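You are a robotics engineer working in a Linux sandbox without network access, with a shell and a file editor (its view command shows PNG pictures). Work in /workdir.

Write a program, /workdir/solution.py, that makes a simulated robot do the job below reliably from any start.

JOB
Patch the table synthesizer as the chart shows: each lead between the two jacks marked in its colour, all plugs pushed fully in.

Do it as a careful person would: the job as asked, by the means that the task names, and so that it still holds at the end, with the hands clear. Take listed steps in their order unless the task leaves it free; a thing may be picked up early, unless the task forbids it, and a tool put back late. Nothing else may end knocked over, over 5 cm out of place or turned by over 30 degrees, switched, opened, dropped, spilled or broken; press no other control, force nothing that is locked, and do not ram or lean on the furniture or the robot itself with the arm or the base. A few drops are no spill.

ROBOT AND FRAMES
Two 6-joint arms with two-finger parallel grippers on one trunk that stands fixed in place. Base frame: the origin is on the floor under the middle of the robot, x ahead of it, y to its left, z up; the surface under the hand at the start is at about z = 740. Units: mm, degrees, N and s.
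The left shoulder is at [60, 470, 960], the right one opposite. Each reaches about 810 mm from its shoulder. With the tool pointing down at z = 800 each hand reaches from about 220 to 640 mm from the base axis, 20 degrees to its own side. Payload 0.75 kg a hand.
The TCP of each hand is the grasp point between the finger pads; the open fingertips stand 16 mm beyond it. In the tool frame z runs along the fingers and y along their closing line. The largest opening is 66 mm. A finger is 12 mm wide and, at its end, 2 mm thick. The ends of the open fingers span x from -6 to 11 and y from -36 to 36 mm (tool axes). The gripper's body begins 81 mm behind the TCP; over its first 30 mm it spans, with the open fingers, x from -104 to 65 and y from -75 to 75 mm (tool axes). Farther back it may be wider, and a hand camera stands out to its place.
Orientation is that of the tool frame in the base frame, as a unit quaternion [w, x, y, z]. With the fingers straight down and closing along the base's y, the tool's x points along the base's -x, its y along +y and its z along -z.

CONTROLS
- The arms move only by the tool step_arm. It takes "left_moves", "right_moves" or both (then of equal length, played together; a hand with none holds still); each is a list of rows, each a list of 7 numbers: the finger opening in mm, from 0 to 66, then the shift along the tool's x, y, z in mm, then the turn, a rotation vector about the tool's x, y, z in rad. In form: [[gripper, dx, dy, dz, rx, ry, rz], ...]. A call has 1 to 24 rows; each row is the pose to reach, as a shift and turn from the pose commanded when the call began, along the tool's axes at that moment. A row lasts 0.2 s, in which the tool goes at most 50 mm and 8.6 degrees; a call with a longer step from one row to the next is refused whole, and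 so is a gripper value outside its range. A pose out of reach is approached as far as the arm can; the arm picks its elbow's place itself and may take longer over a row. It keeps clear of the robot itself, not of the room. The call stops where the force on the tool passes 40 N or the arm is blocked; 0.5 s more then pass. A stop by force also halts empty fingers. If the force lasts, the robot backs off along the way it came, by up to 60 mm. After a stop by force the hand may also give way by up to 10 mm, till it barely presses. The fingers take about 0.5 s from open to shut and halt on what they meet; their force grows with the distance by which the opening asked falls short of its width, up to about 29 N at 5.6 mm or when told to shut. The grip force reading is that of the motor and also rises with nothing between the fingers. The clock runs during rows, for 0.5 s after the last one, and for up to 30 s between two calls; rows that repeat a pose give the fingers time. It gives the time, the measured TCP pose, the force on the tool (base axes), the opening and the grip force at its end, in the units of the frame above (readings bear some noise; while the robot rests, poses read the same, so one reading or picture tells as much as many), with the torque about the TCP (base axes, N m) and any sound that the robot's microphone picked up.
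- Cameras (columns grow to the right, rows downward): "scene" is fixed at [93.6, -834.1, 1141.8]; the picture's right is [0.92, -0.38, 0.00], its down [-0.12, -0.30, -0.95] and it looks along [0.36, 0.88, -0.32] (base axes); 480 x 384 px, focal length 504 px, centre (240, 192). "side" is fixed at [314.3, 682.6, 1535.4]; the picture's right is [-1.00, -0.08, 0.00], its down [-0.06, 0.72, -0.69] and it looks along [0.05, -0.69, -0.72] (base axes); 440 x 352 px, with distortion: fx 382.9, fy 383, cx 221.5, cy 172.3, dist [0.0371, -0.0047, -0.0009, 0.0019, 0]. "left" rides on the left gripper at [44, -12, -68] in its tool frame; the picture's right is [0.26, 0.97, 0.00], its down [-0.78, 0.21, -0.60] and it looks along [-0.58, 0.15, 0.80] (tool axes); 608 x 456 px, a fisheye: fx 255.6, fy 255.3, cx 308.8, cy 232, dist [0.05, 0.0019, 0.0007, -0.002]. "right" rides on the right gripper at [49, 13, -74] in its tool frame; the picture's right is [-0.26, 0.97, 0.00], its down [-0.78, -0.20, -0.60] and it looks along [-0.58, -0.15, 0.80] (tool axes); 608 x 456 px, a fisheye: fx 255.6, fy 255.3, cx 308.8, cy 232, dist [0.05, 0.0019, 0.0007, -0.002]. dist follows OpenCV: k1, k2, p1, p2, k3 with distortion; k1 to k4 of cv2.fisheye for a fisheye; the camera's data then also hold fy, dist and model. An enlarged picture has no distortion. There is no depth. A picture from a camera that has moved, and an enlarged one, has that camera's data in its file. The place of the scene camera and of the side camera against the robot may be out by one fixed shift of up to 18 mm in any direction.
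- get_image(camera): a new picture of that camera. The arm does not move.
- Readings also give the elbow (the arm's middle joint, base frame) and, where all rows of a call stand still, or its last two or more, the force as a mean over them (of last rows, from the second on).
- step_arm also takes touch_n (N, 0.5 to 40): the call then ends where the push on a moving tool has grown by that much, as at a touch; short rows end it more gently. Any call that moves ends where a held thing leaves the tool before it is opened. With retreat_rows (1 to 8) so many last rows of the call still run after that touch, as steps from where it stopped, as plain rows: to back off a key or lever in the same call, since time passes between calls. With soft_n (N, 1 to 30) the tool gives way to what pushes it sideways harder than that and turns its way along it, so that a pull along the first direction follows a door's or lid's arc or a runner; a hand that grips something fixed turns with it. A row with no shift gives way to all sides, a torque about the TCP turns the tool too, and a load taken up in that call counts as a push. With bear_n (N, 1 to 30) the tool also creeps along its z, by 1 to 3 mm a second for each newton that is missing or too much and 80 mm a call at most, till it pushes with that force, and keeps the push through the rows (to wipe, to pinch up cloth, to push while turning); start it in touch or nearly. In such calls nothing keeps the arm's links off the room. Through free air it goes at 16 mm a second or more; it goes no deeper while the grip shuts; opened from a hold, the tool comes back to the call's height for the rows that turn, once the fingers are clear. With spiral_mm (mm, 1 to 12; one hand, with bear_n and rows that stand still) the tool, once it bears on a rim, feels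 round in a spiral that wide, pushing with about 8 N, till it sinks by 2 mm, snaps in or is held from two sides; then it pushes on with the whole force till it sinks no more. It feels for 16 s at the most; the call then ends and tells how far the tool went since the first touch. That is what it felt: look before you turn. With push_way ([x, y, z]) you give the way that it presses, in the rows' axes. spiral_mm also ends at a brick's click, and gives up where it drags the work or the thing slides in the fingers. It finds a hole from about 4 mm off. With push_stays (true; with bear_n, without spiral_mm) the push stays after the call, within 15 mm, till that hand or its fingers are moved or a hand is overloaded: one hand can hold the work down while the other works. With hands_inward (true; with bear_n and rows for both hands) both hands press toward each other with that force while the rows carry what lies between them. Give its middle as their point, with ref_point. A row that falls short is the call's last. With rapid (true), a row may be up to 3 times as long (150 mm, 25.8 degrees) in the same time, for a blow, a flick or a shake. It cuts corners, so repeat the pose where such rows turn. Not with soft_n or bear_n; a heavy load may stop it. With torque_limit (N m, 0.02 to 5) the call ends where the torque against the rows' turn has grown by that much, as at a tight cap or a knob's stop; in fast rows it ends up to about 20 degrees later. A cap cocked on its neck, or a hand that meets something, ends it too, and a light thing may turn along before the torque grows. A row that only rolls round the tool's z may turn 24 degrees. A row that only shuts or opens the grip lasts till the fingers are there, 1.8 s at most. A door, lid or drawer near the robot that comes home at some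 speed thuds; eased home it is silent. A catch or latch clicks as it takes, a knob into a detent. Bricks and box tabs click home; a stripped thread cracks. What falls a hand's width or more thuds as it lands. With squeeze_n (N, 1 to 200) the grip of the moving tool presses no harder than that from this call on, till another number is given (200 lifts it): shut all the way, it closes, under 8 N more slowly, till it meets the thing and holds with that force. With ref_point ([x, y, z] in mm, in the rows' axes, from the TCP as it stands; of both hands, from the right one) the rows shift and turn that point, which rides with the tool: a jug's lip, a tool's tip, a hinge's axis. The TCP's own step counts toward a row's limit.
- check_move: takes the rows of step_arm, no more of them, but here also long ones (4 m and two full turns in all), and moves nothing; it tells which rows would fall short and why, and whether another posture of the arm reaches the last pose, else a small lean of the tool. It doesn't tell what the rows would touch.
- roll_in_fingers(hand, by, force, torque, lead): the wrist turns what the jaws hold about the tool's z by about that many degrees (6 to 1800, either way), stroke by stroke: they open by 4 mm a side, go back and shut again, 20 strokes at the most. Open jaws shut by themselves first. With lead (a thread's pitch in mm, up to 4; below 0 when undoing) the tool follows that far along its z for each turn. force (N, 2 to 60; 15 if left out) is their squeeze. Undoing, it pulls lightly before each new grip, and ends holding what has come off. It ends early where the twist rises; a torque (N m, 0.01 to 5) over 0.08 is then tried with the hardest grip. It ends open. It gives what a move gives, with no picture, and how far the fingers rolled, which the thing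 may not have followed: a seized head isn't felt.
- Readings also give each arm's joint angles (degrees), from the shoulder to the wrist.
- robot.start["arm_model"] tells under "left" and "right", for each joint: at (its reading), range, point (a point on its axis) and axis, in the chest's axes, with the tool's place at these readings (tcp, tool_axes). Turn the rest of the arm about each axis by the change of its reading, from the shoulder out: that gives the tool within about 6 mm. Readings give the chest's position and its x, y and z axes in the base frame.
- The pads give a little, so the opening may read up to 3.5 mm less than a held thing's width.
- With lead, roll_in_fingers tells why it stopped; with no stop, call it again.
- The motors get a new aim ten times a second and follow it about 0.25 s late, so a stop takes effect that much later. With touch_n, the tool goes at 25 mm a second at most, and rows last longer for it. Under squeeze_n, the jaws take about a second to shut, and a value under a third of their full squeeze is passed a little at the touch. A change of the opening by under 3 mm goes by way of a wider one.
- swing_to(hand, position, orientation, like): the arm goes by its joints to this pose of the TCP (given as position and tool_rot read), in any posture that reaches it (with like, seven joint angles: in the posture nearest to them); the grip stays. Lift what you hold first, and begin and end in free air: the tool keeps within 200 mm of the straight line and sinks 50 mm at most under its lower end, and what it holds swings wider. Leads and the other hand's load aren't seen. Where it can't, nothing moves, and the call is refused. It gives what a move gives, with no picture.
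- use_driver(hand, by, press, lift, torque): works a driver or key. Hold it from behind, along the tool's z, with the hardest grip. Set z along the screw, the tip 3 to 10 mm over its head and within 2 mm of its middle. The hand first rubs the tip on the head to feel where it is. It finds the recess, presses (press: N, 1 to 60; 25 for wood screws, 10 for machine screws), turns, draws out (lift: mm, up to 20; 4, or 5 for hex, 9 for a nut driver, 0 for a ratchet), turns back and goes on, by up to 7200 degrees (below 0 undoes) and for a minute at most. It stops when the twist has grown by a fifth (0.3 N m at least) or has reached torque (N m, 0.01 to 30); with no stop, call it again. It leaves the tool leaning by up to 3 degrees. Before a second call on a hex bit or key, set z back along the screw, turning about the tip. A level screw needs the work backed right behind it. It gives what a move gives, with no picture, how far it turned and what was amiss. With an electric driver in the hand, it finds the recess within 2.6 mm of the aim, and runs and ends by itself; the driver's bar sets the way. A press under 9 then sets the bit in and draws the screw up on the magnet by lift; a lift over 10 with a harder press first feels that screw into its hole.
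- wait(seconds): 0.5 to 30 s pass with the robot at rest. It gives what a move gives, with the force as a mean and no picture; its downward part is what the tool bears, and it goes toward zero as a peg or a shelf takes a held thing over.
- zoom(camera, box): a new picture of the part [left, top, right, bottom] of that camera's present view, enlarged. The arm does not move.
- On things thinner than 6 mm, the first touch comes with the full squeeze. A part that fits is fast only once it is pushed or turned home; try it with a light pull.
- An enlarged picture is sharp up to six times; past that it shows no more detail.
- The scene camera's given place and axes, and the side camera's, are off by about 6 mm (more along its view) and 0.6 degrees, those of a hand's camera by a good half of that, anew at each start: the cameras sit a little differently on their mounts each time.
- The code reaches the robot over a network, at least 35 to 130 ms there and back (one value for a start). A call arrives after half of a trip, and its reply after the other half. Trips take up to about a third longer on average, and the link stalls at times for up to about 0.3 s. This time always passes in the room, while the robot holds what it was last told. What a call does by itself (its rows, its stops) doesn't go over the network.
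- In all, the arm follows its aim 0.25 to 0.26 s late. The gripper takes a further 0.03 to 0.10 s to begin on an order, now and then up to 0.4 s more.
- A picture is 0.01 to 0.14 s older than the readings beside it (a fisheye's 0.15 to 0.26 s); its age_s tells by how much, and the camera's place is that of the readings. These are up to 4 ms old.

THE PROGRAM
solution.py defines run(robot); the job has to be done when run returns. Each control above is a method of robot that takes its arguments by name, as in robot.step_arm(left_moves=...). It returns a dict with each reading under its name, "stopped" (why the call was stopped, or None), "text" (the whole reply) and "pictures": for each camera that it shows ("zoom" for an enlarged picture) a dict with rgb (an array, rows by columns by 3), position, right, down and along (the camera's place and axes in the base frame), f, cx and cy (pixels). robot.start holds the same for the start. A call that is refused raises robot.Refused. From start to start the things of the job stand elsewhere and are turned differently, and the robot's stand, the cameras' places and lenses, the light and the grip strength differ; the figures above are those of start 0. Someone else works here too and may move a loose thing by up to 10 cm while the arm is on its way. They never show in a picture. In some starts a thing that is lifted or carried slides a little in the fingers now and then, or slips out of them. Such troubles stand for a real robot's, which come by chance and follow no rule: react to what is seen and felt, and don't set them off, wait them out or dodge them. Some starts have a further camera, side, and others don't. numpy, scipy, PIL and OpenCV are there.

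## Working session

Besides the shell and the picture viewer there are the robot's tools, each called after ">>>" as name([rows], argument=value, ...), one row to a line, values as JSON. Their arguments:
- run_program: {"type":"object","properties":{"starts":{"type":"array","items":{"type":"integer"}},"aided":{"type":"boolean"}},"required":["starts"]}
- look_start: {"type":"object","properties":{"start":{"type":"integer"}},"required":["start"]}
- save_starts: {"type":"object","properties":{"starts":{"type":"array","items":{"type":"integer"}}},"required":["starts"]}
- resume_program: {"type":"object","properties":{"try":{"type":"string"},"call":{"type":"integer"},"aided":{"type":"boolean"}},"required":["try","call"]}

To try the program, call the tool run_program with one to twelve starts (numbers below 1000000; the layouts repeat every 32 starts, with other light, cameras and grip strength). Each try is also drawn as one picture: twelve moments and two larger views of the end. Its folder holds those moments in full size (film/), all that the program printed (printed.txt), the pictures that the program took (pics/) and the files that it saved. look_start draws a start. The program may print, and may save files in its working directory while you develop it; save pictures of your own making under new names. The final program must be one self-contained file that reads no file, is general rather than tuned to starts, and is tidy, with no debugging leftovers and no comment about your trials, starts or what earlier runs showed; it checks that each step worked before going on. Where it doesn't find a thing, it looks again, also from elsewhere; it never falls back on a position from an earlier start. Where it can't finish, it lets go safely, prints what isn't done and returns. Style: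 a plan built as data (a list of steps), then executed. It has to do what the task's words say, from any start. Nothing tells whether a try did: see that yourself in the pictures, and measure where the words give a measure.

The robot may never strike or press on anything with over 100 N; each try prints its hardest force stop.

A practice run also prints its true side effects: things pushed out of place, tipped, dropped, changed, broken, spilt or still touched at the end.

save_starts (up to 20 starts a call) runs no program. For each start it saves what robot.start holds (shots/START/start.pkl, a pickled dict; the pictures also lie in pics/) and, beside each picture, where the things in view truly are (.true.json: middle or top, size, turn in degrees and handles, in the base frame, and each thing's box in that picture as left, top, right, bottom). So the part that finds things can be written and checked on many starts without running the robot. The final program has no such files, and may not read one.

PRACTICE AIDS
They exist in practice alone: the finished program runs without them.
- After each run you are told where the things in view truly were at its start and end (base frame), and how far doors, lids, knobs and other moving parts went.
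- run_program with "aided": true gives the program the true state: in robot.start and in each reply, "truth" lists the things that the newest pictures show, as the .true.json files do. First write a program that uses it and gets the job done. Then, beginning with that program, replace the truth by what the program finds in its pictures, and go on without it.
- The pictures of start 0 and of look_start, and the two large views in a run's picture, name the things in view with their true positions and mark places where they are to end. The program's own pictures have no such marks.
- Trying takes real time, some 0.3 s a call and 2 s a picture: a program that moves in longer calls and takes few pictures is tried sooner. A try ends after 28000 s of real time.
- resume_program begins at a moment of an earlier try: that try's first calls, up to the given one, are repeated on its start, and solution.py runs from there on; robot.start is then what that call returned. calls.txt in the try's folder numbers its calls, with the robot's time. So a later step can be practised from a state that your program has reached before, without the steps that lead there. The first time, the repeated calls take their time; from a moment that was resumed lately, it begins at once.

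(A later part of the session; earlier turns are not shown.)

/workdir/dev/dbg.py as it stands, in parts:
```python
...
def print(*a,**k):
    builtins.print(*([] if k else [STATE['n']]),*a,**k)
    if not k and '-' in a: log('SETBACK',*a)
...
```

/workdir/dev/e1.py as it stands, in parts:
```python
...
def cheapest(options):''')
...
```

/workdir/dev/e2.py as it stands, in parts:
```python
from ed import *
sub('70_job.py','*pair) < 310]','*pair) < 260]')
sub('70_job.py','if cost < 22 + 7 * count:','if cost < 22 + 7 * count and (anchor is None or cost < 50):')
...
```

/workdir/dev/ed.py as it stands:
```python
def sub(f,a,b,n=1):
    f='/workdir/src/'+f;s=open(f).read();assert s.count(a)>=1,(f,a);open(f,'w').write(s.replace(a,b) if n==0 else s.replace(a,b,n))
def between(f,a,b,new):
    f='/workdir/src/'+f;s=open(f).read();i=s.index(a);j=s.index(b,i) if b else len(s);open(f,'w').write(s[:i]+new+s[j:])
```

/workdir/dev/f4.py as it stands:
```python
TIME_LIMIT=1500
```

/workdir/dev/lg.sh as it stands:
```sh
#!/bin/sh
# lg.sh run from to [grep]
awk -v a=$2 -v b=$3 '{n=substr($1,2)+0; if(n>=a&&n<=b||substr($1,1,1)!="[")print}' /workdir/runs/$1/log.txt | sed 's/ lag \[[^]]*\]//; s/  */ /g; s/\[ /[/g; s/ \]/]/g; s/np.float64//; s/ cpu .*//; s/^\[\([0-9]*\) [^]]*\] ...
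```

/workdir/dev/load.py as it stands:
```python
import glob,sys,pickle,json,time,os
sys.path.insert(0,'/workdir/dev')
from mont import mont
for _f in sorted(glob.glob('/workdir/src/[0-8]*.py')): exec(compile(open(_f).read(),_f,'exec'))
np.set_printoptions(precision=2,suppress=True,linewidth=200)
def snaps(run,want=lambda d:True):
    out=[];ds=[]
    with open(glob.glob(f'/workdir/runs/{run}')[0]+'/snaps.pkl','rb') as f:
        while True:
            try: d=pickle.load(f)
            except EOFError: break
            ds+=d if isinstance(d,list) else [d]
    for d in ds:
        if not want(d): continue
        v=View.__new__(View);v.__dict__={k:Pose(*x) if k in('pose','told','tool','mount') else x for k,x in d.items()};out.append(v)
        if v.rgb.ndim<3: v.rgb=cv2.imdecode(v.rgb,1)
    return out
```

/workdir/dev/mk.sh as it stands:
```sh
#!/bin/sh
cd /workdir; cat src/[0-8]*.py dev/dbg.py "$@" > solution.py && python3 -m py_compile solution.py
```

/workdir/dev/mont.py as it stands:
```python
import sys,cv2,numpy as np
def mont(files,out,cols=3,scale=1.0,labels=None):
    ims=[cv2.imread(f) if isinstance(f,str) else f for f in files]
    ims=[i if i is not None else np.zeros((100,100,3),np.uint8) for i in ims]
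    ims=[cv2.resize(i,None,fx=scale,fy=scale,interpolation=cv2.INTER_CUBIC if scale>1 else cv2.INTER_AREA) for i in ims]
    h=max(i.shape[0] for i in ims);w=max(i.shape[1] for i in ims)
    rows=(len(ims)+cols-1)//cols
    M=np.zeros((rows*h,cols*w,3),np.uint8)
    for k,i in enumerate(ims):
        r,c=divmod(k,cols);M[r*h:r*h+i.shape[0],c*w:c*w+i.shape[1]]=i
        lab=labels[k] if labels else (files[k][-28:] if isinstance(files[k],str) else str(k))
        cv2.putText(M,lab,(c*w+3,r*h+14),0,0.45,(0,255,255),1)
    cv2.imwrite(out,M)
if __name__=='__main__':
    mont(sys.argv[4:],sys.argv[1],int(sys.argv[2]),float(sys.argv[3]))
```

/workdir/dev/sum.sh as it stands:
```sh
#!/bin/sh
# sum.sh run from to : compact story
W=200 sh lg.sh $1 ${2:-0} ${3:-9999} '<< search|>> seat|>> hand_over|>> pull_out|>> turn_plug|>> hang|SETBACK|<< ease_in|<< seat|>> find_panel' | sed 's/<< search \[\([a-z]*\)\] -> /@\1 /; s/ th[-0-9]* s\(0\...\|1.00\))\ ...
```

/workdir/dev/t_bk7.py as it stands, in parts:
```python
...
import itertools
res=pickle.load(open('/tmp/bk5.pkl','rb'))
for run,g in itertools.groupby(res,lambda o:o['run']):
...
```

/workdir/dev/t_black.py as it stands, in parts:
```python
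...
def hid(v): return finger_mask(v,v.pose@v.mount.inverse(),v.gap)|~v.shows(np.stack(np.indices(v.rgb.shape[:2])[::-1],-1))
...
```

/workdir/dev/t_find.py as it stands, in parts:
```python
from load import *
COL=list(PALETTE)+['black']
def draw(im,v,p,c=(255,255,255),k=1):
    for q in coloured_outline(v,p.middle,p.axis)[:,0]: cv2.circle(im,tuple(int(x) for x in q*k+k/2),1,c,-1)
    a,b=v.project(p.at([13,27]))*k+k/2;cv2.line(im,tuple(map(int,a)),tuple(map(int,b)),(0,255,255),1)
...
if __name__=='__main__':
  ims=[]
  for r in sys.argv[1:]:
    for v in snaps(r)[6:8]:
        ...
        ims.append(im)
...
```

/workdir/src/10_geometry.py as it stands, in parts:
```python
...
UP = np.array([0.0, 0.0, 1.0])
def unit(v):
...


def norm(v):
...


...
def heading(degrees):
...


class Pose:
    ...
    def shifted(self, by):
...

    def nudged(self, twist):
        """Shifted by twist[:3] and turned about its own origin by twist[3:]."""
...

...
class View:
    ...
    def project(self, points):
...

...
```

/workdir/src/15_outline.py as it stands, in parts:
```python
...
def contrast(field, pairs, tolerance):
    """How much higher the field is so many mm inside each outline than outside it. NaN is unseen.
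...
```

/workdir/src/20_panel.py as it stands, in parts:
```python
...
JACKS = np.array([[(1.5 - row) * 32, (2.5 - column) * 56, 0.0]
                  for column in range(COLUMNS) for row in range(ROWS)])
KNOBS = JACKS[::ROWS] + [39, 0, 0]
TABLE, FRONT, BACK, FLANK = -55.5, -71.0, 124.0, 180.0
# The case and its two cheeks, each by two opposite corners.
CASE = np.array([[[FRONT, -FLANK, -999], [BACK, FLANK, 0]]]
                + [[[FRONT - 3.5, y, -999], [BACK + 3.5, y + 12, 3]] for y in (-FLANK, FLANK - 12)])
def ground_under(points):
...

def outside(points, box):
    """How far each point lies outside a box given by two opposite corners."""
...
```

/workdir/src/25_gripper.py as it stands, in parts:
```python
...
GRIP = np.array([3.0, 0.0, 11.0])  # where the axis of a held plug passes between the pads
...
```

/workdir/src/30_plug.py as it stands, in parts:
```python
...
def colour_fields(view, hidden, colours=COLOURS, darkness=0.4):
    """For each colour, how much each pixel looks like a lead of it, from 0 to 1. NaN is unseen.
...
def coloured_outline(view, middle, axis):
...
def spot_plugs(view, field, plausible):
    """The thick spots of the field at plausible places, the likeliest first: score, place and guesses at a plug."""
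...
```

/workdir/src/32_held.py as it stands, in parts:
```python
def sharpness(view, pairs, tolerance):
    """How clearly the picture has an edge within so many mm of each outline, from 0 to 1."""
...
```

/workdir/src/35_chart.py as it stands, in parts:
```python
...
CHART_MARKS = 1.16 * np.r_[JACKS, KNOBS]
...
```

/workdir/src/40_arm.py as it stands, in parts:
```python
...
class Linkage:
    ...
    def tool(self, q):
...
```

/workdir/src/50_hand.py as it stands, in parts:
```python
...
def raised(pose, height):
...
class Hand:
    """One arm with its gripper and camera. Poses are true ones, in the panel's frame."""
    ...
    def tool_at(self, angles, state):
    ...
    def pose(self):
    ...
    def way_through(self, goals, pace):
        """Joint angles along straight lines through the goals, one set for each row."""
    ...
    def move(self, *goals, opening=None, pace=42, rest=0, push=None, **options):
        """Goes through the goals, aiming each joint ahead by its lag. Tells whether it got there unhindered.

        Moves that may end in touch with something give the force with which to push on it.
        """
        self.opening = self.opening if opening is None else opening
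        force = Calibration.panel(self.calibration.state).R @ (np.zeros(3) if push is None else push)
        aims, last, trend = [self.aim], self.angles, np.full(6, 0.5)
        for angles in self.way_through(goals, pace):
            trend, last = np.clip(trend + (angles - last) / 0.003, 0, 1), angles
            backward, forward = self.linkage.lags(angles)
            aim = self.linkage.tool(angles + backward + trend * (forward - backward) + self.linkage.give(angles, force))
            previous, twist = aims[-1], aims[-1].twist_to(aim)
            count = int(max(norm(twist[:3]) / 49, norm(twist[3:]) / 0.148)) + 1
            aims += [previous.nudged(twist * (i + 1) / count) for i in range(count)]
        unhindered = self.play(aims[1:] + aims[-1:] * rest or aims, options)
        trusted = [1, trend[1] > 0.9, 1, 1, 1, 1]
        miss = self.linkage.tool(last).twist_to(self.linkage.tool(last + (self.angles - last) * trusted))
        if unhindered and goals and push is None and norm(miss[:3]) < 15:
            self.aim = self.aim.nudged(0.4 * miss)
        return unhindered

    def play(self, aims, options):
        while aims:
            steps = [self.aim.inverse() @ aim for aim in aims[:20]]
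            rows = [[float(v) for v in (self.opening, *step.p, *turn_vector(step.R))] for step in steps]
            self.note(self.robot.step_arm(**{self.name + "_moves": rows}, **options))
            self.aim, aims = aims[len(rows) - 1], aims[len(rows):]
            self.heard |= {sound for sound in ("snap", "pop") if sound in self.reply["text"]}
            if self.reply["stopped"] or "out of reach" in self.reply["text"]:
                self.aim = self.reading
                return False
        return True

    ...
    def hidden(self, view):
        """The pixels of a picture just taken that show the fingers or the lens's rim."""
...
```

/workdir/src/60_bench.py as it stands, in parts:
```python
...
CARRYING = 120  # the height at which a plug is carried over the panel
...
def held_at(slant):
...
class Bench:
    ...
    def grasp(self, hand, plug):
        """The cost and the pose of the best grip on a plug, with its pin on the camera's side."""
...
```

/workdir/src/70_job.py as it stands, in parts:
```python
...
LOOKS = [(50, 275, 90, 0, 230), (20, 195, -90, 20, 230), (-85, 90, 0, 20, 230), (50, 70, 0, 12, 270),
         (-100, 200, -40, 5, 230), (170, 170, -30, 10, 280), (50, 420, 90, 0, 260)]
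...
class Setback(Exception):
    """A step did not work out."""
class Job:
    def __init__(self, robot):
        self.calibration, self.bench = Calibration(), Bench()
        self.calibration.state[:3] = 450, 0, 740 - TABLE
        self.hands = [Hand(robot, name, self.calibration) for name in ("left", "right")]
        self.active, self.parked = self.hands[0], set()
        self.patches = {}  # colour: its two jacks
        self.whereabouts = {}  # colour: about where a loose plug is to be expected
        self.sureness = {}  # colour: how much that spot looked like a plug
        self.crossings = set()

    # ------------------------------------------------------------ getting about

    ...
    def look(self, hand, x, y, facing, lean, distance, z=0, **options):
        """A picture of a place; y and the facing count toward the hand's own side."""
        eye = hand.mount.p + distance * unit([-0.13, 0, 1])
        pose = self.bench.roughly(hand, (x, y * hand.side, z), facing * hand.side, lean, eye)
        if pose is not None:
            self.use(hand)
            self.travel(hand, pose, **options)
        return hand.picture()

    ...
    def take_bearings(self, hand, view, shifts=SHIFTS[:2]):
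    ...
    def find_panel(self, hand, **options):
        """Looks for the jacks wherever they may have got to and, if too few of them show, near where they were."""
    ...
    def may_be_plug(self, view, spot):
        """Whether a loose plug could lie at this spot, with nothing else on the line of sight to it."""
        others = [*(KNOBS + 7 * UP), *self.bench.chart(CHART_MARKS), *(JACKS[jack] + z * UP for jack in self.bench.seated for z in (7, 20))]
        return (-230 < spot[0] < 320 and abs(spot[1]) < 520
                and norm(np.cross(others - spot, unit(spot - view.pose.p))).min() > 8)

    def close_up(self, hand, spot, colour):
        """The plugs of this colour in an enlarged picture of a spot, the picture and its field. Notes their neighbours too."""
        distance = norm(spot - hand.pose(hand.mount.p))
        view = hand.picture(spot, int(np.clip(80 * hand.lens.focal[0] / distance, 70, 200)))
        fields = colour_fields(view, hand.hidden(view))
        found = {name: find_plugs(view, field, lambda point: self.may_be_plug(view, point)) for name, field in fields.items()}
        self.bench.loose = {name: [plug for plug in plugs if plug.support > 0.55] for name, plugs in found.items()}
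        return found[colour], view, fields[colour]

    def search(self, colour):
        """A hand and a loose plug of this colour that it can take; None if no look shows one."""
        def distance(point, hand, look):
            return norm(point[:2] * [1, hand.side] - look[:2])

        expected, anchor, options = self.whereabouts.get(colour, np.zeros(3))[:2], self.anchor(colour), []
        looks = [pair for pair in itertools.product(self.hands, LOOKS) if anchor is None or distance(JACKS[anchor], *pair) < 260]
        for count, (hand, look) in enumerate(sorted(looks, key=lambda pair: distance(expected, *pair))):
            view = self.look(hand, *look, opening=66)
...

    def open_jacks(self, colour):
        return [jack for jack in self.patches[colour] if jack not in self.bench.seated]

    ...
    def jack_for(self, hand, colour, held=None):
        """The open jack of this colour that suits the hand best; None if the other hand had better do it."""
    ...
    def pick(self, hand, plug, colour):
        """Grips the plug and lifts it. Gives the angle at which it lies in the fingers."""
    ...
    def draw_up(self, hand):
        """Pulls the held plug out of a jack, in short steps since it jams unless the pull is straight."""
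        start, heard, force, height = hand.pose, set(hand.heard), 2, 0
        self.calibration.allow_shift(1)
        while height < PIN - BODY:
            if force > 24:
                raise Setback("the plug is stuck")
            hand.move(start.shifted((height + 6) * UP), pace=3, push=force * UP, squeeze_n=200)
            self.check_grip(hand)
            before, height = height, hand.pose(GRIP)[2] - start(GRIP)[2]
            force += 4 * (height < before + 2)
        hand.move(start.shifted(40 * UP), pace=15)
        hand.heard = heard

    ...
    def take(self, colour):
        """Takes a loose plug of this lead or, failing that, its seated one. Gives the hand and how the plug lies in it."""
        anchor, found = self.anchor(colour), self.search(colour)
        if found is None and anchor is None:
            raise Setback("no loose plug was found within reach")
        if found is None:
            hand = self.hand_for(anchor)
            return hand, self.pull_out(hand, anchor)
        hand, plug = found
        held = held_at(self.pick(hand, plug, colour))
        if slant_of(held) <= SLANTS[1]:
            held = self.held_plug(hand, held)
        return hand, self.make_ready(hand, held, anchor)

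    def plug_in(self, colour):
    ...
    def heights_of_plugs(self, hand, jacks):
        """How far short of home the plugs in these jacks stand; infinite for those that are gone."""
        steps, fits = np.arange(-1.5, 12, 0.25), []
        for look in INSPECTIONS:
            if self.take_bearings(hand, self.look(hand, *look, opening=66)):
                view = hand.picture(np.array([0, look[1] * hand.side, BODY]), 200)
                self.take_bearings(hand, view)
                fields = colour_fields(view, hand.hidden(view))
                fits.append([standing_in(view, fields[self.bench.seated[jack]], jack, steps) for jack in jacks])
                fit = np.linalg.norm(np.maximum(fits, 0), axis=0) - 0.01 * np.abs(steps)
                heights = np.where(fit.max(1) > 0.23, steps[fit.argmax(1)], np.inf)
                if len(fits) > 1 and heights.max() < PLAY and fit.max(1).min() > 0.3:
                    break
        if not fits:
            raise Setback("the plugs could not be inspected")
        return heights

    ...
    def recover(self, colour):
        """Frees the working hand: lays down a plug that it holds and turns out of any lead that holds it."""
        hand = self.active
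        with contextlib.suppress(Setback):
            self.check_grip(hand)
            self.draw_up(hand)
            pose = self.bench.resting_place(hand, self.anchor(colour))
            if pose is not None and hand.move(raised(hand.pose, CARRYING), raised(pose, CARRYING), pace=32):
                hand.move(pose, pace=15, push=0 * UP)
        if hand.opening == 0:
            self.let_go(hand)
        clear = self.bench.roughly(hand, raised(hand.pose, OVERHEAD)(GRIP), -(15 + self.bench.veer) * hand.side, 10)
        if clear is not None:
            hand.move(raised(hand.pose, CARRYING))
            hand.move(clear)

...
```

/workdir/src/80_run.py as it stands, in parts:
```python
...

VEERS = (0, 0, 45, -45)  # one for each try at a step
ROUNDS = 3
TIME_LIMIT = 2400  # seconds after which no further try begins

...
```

```bash
cd /workdir/dev; sh sum.sh 021_start130 0 330; W=200 sh lg.sh 021_start130 0 330 | grep -B22 -A8 "stuck" | cut -c1-180 | head -70
```

```text
0 FINDPANEL 19 FINDPANEL
47 @black [l, [97 247 -48] [0.18 -0.98 -0.11] 0.82 turn 62 RELAY hang T 78 pull7r hang 95 seat20r th41 T OK
152 @black [r, [-47 -68 23] [-0.03 -0.51 -0.86] 0.58 161 SETBACK patch black - the plug is not where it was seen
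182 @black [l, [-47 69 23] [-0.02 0.51 -0.86] 0.56 185 SETBACK patch black - the plug is not where it was seen
231 @black None 231 pull20r 243 SETBACK patch black - the plug is stuck
267 @black [r, [-47 133 26] [-0.02 0.3 -0.95] 0.62 270 SETBACK patch black - the plug is not where it was seen
276 @orange [r, [83 -288 -48] [0.19 0.98 0.06] 0.91 turn hang 296 seat21r th40 T OK
312 @orange [r, [63 -246 -44] [-0.57 -0.72 -0.38] 0.89 turn 
222 << close_up [r, [48.02 20.98 6.], black] -> [[Plug([13.4 -71.2 -20.2] [-0.09 0.53 -0.84] th-174 s0.52)], ,]
223 << close_up [r, [114.86 -42.52 6.], black] -> [[Plug([101.9 -31.7 54.5] [0.09 -0.94 -0.32] th165 s0.48), Plug([101.9 -116.2 54.3] [-0.08 0.95 0.3] th-14 s0.46), Plug([101.8 -76
224 << close_up [r, [18.91 21.94 6.], black] -> [[], ,]
225 << close_up [r, [91.65 -173.84 -49.5], black] -> [[], ,]
226 r move [37.6 -290.2 142.7] err [1.5 -0.5 -0.] [0.3 -0.2 0.1] F [0.8, 0.5, 2.1] gap 66.1 0.1 strain 0.0 {'rest': 1, 'opening': 66}
228 << close_up [r, [-56.36 -175.36 -49.5], black] -> [[], ,]
229 << close_up [r, [4.59 -176.92 -49.5], black] -> [[], ,]
230 << close_up [r, [-6.77 -176.72 -49.5], black] -> [[], ,]
231 << close_up [r, [-45.37 -175.66 -49.5], black] -> [[], ,]
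231 << search [black] -> None
231 >> pull_out [r, 20]
233 r move [39.3 -155.2 37.6] err [-1.2 1.6 -1.7] [-0.2 -0.1 0.2] F [-2.9, -2.1, 0.9] gap 20.9 0.1 strain 0.0 {'rest': 1, 'opening': 21}
234 r bearings True [1.2 -0.9 0.4] [-0.09 -0.07 0.02] (0.5, 1.5) panel [447.4 2.8 795.6] 4.93
235 r move [49.8 -136.6 13.3] err [0.1 -0.3 0.9] [0. -0.2 0.1] F [-3.3, -2.7, 1.8] gap 20.9 0.1 strain 0.0 {'pace': 8, 'push': array([0., 0., 0.])}
236 r move [49.6 -135.3 13.2] err [0. 0. 0.] [0. 0. 0.] F [-7.0, -4.5, 2.4] gap 10.3 33.2 strain 0.0 {'opening': 0, 'squeeze_n': 200}
237 r move [49.1 -136.1 13.6] err [-0.4 -0.7 -5.5] [-0.5 0.5 0.] F [4.0, 4.9, -11.5] gap 10.4 33.4 strain 0.0 {'pace': 3, 'push': array([0., 0., 2.]), 'squeeze_n': 200}
238 r move [48.9 -136. 13.9] err [-0.6 -0.6 -5.7] [-0.5 0.4 0.2] F [7.1, 4.1, -12.8] gap 10.4 32.8 strain 0.0 {'pace': 3, 'push': array([0., 0., 6.]), 'squeeze_n': 200}
239 r move [49.3 -135.8 14.9] err [-0.2 -0.4 -5.] [-0.4 0.3 0.] F [3.7, 2.1, -12.2] gap 10.4 33.1 strain 0.0 {'pace': 3, 'push': array([0., 0., 10.]), 'squeeze_n': 200}
240 r move [49.4 -135.8 15.4] err [-0.1 -0.4 -5.5] [-0.4 0.5 -0.1] F [3.1, 1.5, -14.4] gap 10.4 32.5 strain 0.0 {'pace': 3, 'push': array([0., 0., 14.]), 'squeeze_n': 200}
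241 r move [49.6 -135.7 16.1] err [0.1 -0.3 -5.3] [-0.5 0.7 -0.4] F [1.8, 1.5, -14.8] gap 10.4 33.5 strain 0.0 {'pace': 3, 'push': array([0., 0., 18.]), 'squeeze_n': 200}
242 r move [50.3 -134.8 18.8] err [0.8 0.5 -3.2] [-0.1 0.6 0.2] F [-1.4, -1.3, -12.6] gap 10.4 33.3 strain 0.0 {'pace': 3, 'push': array([0., 0., 22.]), 'squeeze_n': 200}
243 r move [50.3 -134.3 19.6] err [0.8 1. -5.2] [0.2 0.7 0.] F [0.7, -1.4, -14.0] gap 10.4 32.9 strain 0.0 {'pace': 3, 'push': array([0., 0., 22.]), 'squeeze_n': 200}
243 SETBACK patch black - the plug is stuck
244 >> recover [black]
245 TEXT heard: pop
245 r move [51.3 -134.3 28.5] err [1. -0.1 2.9] [-0. -0.2 0.1] F [-0.2, 0.2, -3.1] gap 10.4 33.1 strain 0.0 {'pace': 3, 'push': array([0., 0., 2.]), 'squeeze_n': 200}
246 r move [51.5 -133.6 38.7] err [1.2 0.6 4.2] [0.2 -0.4 -0.1] F [3.2, 1.6, -2.6] gap 10.4 32.6 strain 0.0 {'pace': 3, 'push': array([0., 0., 2.]), 'squeeze_n': 200}
247 r move [51.6 -134.2 60.9] err [1.2 -0. 1.2] [0.2 -0.3 -0.2] F [0.2, -0.9, -3.3] gap 10.4 33.1 strain 0.0 {'pace': 15}
247 << draw_up [r] -> None
248 r move [-0.2 -240.3 120.8] err [-0.2 -0.4 0.8] [0.2 0.1 0.2] F [5.1, 2.2, -0.8] gap 10.3 33.2 strain 0.0 {'pace': 32}
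249 r move [-0.5 -239.4 -29.4] err [-0.5 0.6 1.1] [0.1 0.1 0.2] F [0.7, 0.5, 0.7] gap 10.3 32.7 strain 0.0 {'pace': 15, 'push': array([0., 0., 0.])}
```

```bash
cd /workdir/dev; cat > /tmp/e.py <<'EOF'
from ed import *
# held back
sub('50_hand.py','''            self.aim = self.aim.nudged(0.4 * miss)
        return unhindered
''','''            self.aim = self.aim.nudged(0.4 * miss)
        held_back = norm(self.linkage.tool(last).p - self.reading.p) > 20 and norm(self.reply[self.name + "_wrist_force"]) > 12
        return unhindered and not held_back
''')
sub('50_hand.py','''    def play(self, aims, options):''','''    def creep(self, *goals):
        """Goes through the goals in short moves, so that it soon notices if it is held back."""
        return all(self.move(self.tool_at(angles, self.calibration.state)) for angles in self.way_through(goals, 25))

    def play(self, aims, options):''')
# black
sub('70_job.py','''        others = [*(KNOBS + 7 * UP), *self.bench.chart(CHART_MARKS), *(JACKS[jack] + z * UP for jack in self.bench.seated for z in (7, 20))]
        return (-230 < spot[0] < 320 and abs(spot[1]) < 520
                and norm(np.cross(others - spot, unit(spot - view.pose.p))).min() > 8)
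''','''        seated = [JACKS[jack] + z * UP for jack in self.bench.seated for z in (7, 20)]
        others = [*seated, *(KNOBS + 7 * UP), *LABELS, *self.bench.chart(CHART_MARKS)]
        return (-230 < spot[0] < 320 and abs(spot[1]) < 520 and outside(spot, CASE[0]) > -25
                and norm(np.cross(others - spot, unit(spot - view.pose.p))).min() > 8)
''')
sub('20_panel.py','''TABLE, FRONT''','''LABELS = np.linspace([117, -165, 0], [117, 165, 0], 40)  # along the dark strips behind the knobs
TABLE, FRONT''')
sub('70_job.py','''        self.bench.loose = {name:''','''        # What seems a black plug seen end-on is a jack's ring.
        found["black"] = [plug for plug in found["black"] if abs(plug.axis @ unit(plug.middle - view.pose.p)) < 0.98]
        self.bench.loose = {name:''')
between('70_job.py','''    def search(self, colour):''','''    def open_jacks''','''    def plugs_in_view(self, hand, view, colour, expected):
        """The loose plugs of this colour that a picture shows, each checked in an enlarged one."""
        field = colour_fields(view, hand.hidden(view), [colour])[colour]
        spots = spot_plugs(view, field, lambda point: self.may_be_plug(view, point))
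        seen = []
        for _, spot, _ in sorted(spots, key=lambda find: norm(find[1][:2] - expected) / 600 - find[0])[:4]:
            if all(norm(np.cross(spot - plug.middle, unit(spot - view.pose.p))) > 15 for plug in seen if plug.support > 0.55):
                plugs = self.close_up(hand, spot, colour)[0]
                yield from plugs
                seen += plugs
                if sum(plug.support > 0.7 for plug in seen) >= len(self.open_jacks(colour)):
                    return

    def search(self, colour):
        """A hand and a loose plug of this colour that it can take; None if no look shows one."""
        def distance(point, hand, look):
            return norm(point[:2] * [1, hand.side] - look[:2])

        expected, anchor, options = self.whereabouts.get(colour, np.zeros(3))[:2], self.anchor(colour), []
        looks = [pair for pair in itertools.product(self.hands, LOOKS) if anchor is None or distance(JACKS[anchor], *pair) < 260]
        for count, (hand, look) in enumerate(sorted(looks, key=lambda pair: distance(expected, *pair))):
            view = self.look(hand, *look, opening=66)
            if look[1] < FLANK:
                self.take_bearings(hand, view)
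            for plug in self.plugs_in_view(hand, view, colour, expected):
                doubt = 150 * (1 - plug.support) ** 2 + sum(12 * (norm(plug.middle - spot) < 15) for spot in self.misses)
                for taker in self.hands:
                    cost = self.bench.grasp(taker, plug)[0]
                    if anchor is None or cost < 45:
                        cost += doubt + 10 * (self.jack_for(taker, colour) is None) + (taker is not hand)
                        options.append((cost, (taker, plug)))
            if cheapest(options)[0] < 22 + 7 * count:
                break
        return cheapest(options)[1] if anchor is None or cheapest(options)[0] < 70 else None

''')
sub('70_job.py','''        hand, plug = found
        held = held_at(self.pick(hand, plug, colour))
''','''        hand, plug = found
        self.whereabouts[colour] = plug.middle
        self.misses.append(plug.middle)
        held = held_at(self.pick(hand, plug, colour))
        self.misses.clear()
''')
sub('70_job.py','''        self.crossings = set()
''','''        self.crossings = set()
        self.misses = []  # where the hands have lately reached for a plug in vain
''')
sub('70_job.py','''            if force > 24:
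                raise Setback("the plug is stuck")
            hand.move(start.shifted((height + 6) * UP), pace=3, push=force * UP, squeeze_n=200)
''','''            if force > 34:
                raise Setback("the plug is stuck")
            wiggle = 2.5 * (force > 6) * heading(35 * force)
            hand.move(start.shifted((height + 6) * UP), pace=3, push=min(force, 22) * UP + wiggle, squeeze_n=200)
''')
sub('70_job.py','''            if pose is not None and hand.move(raised(hand.pose, CARRYING), raised(pose, CARRYING), pace=32):
                hand.move(pose, pace=15, push=0 * UP)
''','''            if pose is not None:
                hand.creep(hand.pose.shifted((CARRYING - hand.pose(GRIP)[2]) * UP), raised(pose, CARRYING), pose)
''')
sub('80_run.py','VEERS = (0, 0, 45, -45)','VEERS = (0, 0, 45, -45, 0, 25)')
sub('80_run.py','TIME_LIMIT = 2400','TIME_LIMIT = 3600')
EOF
PYTHONPATH=. python3 /tmp/e.py; cd ..; sh dev/mk.sh dev/f4.py; cd dev; cat t_mock.py | head -60
```

```text
# kinematic dry run with perception stubbed
import os,sys,pickle,numpy as np
os.makedirs('/tmp/mock',exist_ok=True);os.chdir('/tmp/mock')
G={};exec(compile(open('/workdir/solution.py').read(),'/workdir/solution.py','exec'),G);globals().update({k:v for k,v in G.items() if k not in('print',)})
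G['WATCH']=0;G['dump']=lambda:None
S=pickle.load(open('/workdir/shots/2/start.pkl','rb'))
class R:
    class Refused(Exception): pass
    def __init__(s):
        s.start=S;s.r={k:v for k,v in S.items()};s.r['text']='snap'
    def step_arm(s,**k):
        for h in('left','right'):
            if h+'_moves' in k:
                rows=np.array(k[h+'_moves']);assert len(rows)<=24
                d=np.diff(np.r_[np.zeros((1,7)),rows],axis=0);assert norm(d[:,1:4]).max()<=50
                P=Pose(Rotation.from_quat(np.roll(s.r[h+'_tool_rot'],-1)).as_matrix(),s.r[h+'_position'])@Pose(turn(rows[-1,4:]),rows[-1,1:4])
                s.r[h+'_tool_rot']=np.roll(Rotation.from_matrix(P.R).as_quat(),1);s.r[h+'_position']=P.p;s.r[h+'_finger_gap']=max(rows[-1,0],10.6);s.r['clock']+=.2*len(rows)+.7
        return dict(s.r)
    def get_image(s,camera): return S
    def zoom(s,camera,box): return {'text':'','pictures':{'zoom':S['pictures'][camera]}}
PAT=dict(red=(0,8),yellow=(1,12),pink=(3,5),green=(6,9),blue=(11,16),purple=(7,17),black=(19,20),orange=(15,21))
AT=dict(blue=(-35,250),yellow=(40,280),black=(100,250),pink=(195,210),green=(-60,-260),red=(0,-240),orange=(60,-280),purple=(170,-270))
Linkage.lags=lambda s,q:np.zeros((2,6));Linkage.give=lambda s,q,f:0*q
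Hand.take_bearings=lambda *a:True;Hand.sight_fingertips=lambda s:(1,s.mount.inverse()(GRIP))
Job.held_plug=lambda s,h,e:held_at(float(rng.uniform(34,47)));Job.sight=lambda s,h,p,c:p;Job.survey=lambda s,h:None
def rc(s): s.patches=PAT
Job.read_chart=rc
G['standing_in']=lambda v,f,j,h:np.exp(-h**2)
def search(s,c):
    a=s.anchor(c)
    if a is None: p=Plug([*AT[c],-49],[0,-np.sign(AT[c][1]),0])
    else:
        w=s.whereabouts[c];sd=np.sign(w[1]);p=Plug([w[0],sd*205,-33],[0,sd*.6,-.8])
    h=s.hands[int(p.middle[1]<0)];s.look(h,*LOOKS[1],opening=66);return h,p
Job.search=search
_f=Bench.facing;_i=Job.__init__
def facing(s,h,held,j,a=None):
    r=_f(s,h,held,j,a)
    if sys._getframe(1).f_code.co_name in('enter','pull_out'): OUT.append('%d%s%s(%.0f)'%(j,h.name[0],r[1],r[0]))
    return r
Bench.facing=facing
def init(s,r): _i(s,r);s.calibration.state[:4]=PAN
Job.__init__=init
rng=np.random.default_rng(0)
for PAN in eval(sys.argv[1]):
    OUT=[];r=R();G['run'](r);print(PAN,'%.0f s'%r.r['clock'],*OUT)
```

```bash
cd /workdir/dev; cat > /tmp/e.py <<'EOF'
from ed import *
sub('70_job.py',''' and outside(spot, CASE[0]) > -25
''','''
''')
sub('70_job.py','''        if not fits:
            raise''','''        if not fits:
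            self.find_panel(hand)
            raise''')
EOF
PYTHONPATH=. python3 /tmp/e.py; cd ..; sh dev/mk.sh dev/f4.py; cd dev; python3 t_mock.py "[(450,0,795,0)]"; cat > t_search.py <<'EOF'
# runs the real search on a logged picture, with a stub hand
from load import *
S=pickle.load(open('/workdir/shots/2/start.pkl','rb'))
class R: start=S
job=Job(R());job.patches=dict(red=(0,8),yellow=(1,12),pink=(3,5),green=(6,9),blue=(11,16),purple=(7,17),black=(19,20),orange=(15,21));job.bench.seated={20:'black'}
V=snaps('021_start130',lambda d:105<d['n']<231);it={'i':0};print([(v.n,v.by[0]) for v in V][:12])
def look(s,h,*a,**k):
    while V[it['i']].by!='look': it['i']+=1
    it['i']+=1;return V[it['i']-1]
def pic(s,around=None,size=0):
    c=[v for v in V[it['i']:it['i']+4] if v.by=='close_up'] or V[1:2];return min(c,key=lambda v:norm(v.project(around)-v.centre))
Job.look=look;Hand.picture=pic;Job.take_bearings=lambda *a:True;job.whereabouts['black']=np.array([60,-240,0.])
h,p=job.search('black');print(h,p.middle,p.axis,p.support,it)
EOF
python3 t_search.py
```

```text
550 All leads are patched.
(450, 0, 795, 0) 824 s 8r12(0) 5r30(0) 5l-12(0) 0l-6(0) 1l-6(0) 12l-6(0) 5l-18(0) 3l-12(0) 9r12(0) 6r18(0) 11l-18(0) 16l-30(2) 17r12(0) 7r12(0) 15l-18(0) 15r12(0) 20r6(0) 19r12(0) 21r6(0) 15r12(0)
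[(110, 'l'), (111, 'c'), (112, 'c'), (113, 'c'), (114, 'c'), (117, 'l'), (118, 'c'), (119, 'c'), (120, 'c'), (121, 'c'), (123, 'l'), (124, 'c')]Traceback (most recent call last):
  File "/workdir/dev/t_search.py", line 13, in <module>
    h,p=job.search('black');print(h,p.middle,p.axis,p.support,it)
    ^^^
TypeError: cannot unpack non-iterable NoneType object
```

```bash
cd /workdir/dev; sed -i 's/^h,p=job.search.*/_g=Bench.grasp\ndef g(s,h,p):\n    r=_g(s,h,p);print(h,p.middle,p.axis,"%.2f %.0f"%(p.support,r[0]));return r\nBench.grasp=g;print(job.search("black"),it)/' t_search.py; python3 t_search.py; python3 show.py 021_start130 110-114
```

```text
[(110, 'l'), (111, 'c'), (112, 'c'), (113, 'c'), (114, 'c'), (117, 'l'), (118, 'c'), (119, 'c'), (120, 'c'), (121, 'c'), (123, 'l'), (124, 'c')]
None {'i': 31}
```

View /workdir/view/a.png

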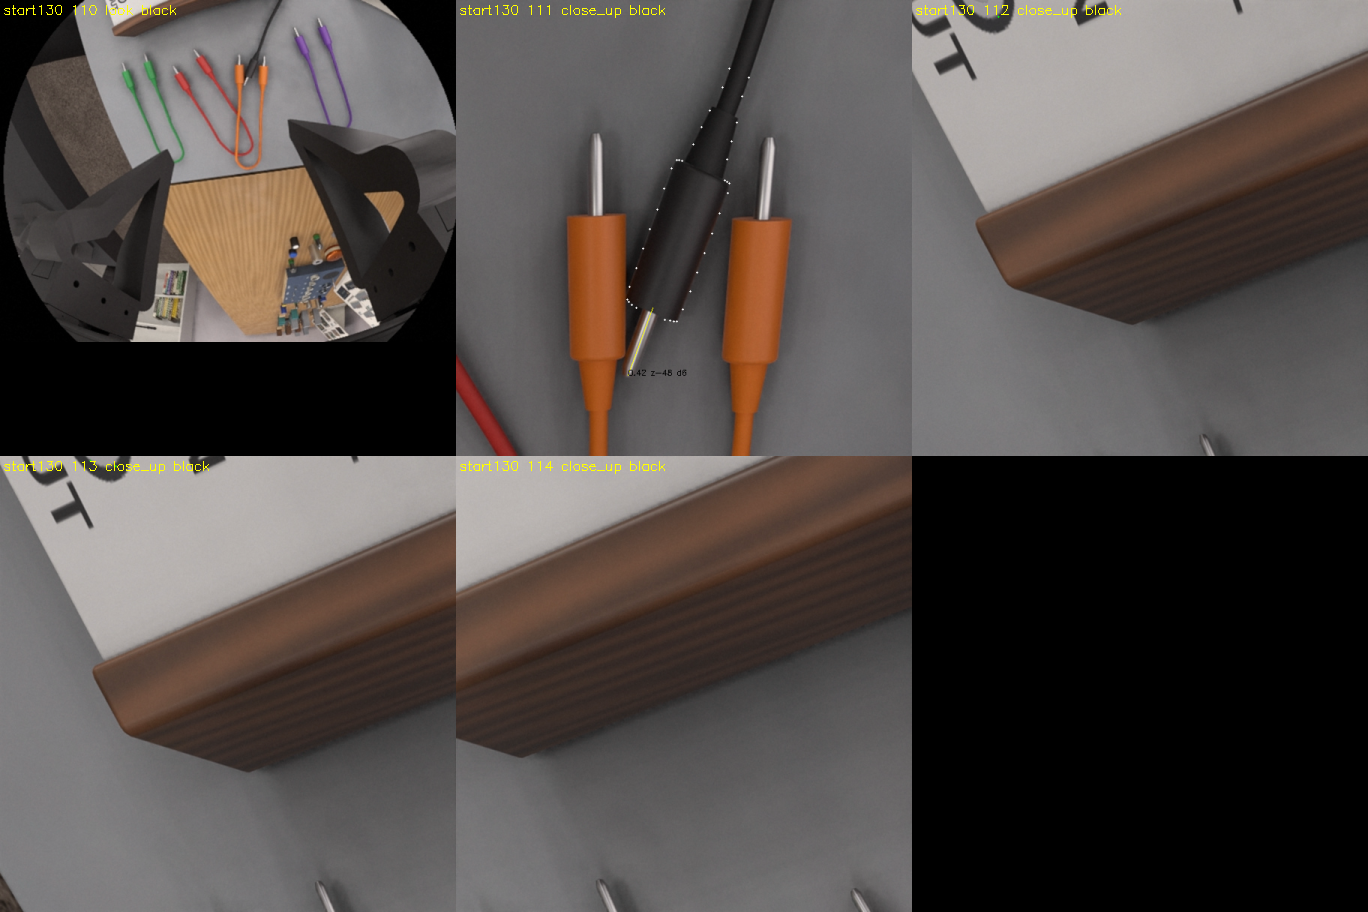

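```bash
cd /workdir/dev; cat fld.py; python3 fld.py 021_start130 black 111
```

```text
# fld.py run colour n... : picture and colour field with spots
from load import *
run,c=sys.argv[1:3];ns=list(map(int,sys.argv[3:]));ims=[];labs=[]
for v in snaps(run,lambda d:d['n'] in ns):
    hid=finger_mask(v,v.pose@v.mount.inverse(),v.gap)|~v.shows(np.stack(np.indices(v.rgb.shape[:2])[::-1],-1))
    f=colour_fields(v,hid,[c])[c];g=cv2.cvtColor(np.uint8(np.nan_to_num(f,nan=.3)*255),cv2.COLOR_GRAY2BGR)
    for s,p,_ in spot_plugs(v,f,lambda p:-230<p[0]<320 and abs(p[1])<520):
        u=tuple(int(x) for x in v.project(p));cv2.circle(g,u,9,(0,0,255),1);cv2.putText(g,'%.2f'%s,u,0,.4,(0,255,0))
    ims+=[v.rgb[...,::-1].copy(),g];labs+=[str(v.n)]*2
mont(ims,'/workdir/view/a.png',2 if len(ns)<3 else 4,1.2 if len(ns)<3 else .8,labs)
```

View /workdir/view/a.png

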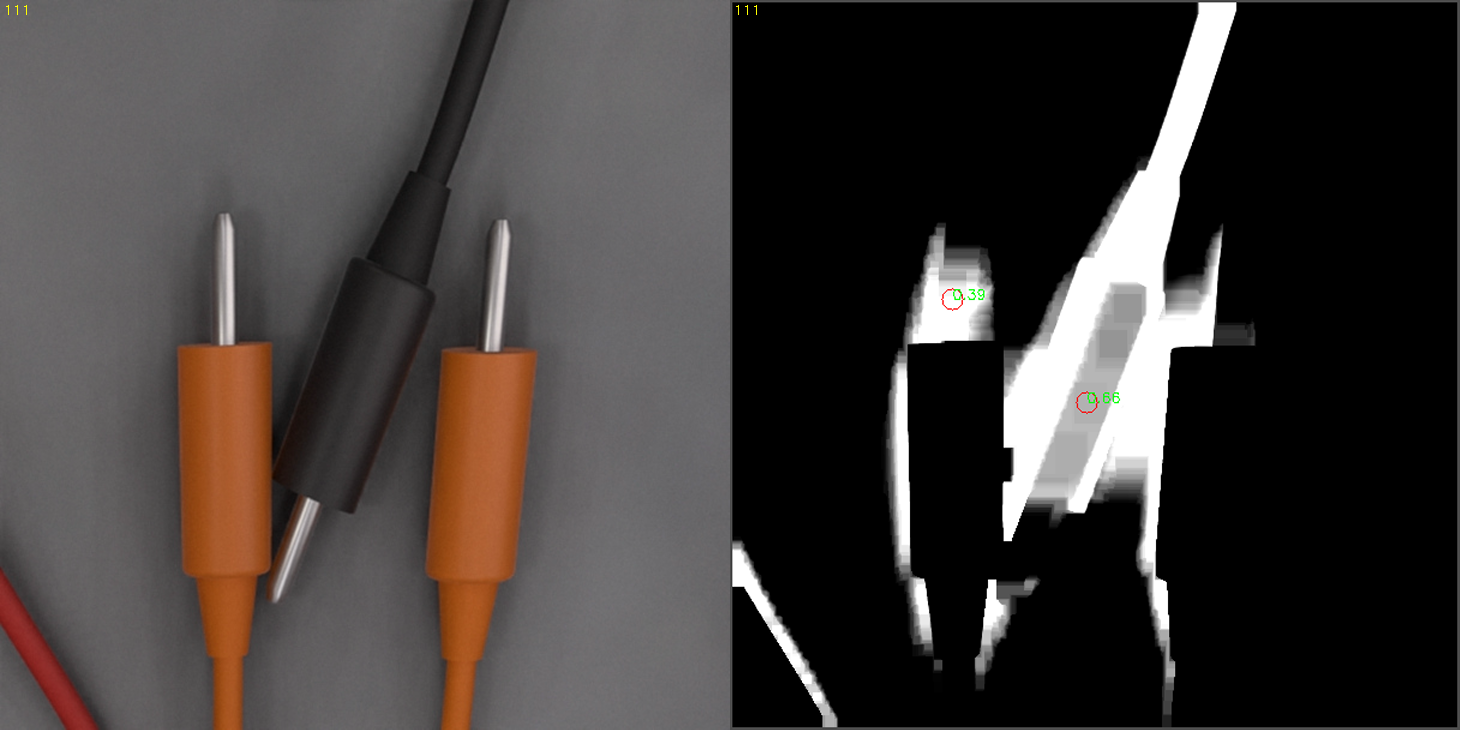

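```bash
cd /workdir/dev; cat > t_bk8.py <<'EOF'
from load import *
from t_black import hid
import itertools
res=pickle.load(open('/tmp/bk5.pkl','rb'))
for run,g in itertools.groupby(res,lambda o:o['run']):
    g=list(g);V={v.n:v for v in snaps(run,lambda d:d['n'] in {o['n'] for o in g})}
    for o in g:
        v=V[o['n']];o['end']=abs(o['a']@unit(o['m']-v.pose.p));o['c']=0
        if o['s']<.6 and o['end']<.98:
            f=colour_fields(v,hid(v),['black'])['black'];pr=coloured_outline(v,o['m'],o['a']);o['c']=contrast(f,pr,2.2)
            o['sh']=sharpness(v,pr[None],.3)[0]
res=sorted([o for o in res if o['s']<.6 and o['end']<.98 and not (ground_under(o['flat'])==0 and o['flat'][0]>100)],key=lambda o:-o['c']-o['e']);print(len(res))
ims=[]
for o in res[:112]:
    im=o['im'].copy();cv2.putText(im,'%d c%d'%(100*o['s'],100*o['c']),(2,12),0,.45,(0,255,255),1);cv2.putText(im,'e%d %d'%(100*o['e'],100*o['sh']),(2,105),0,.45,(0,0,255),1);ims.append(im)
while len(ims)%14: ims.append(0*im)
cv2.imwrite('/workdir/view/a.png',np.vstack([np.hstack(ims[i:i+14]) for i in range(0,len(ims),14)]))
EOF
python3 t_bk8.py
```

```text
167
```

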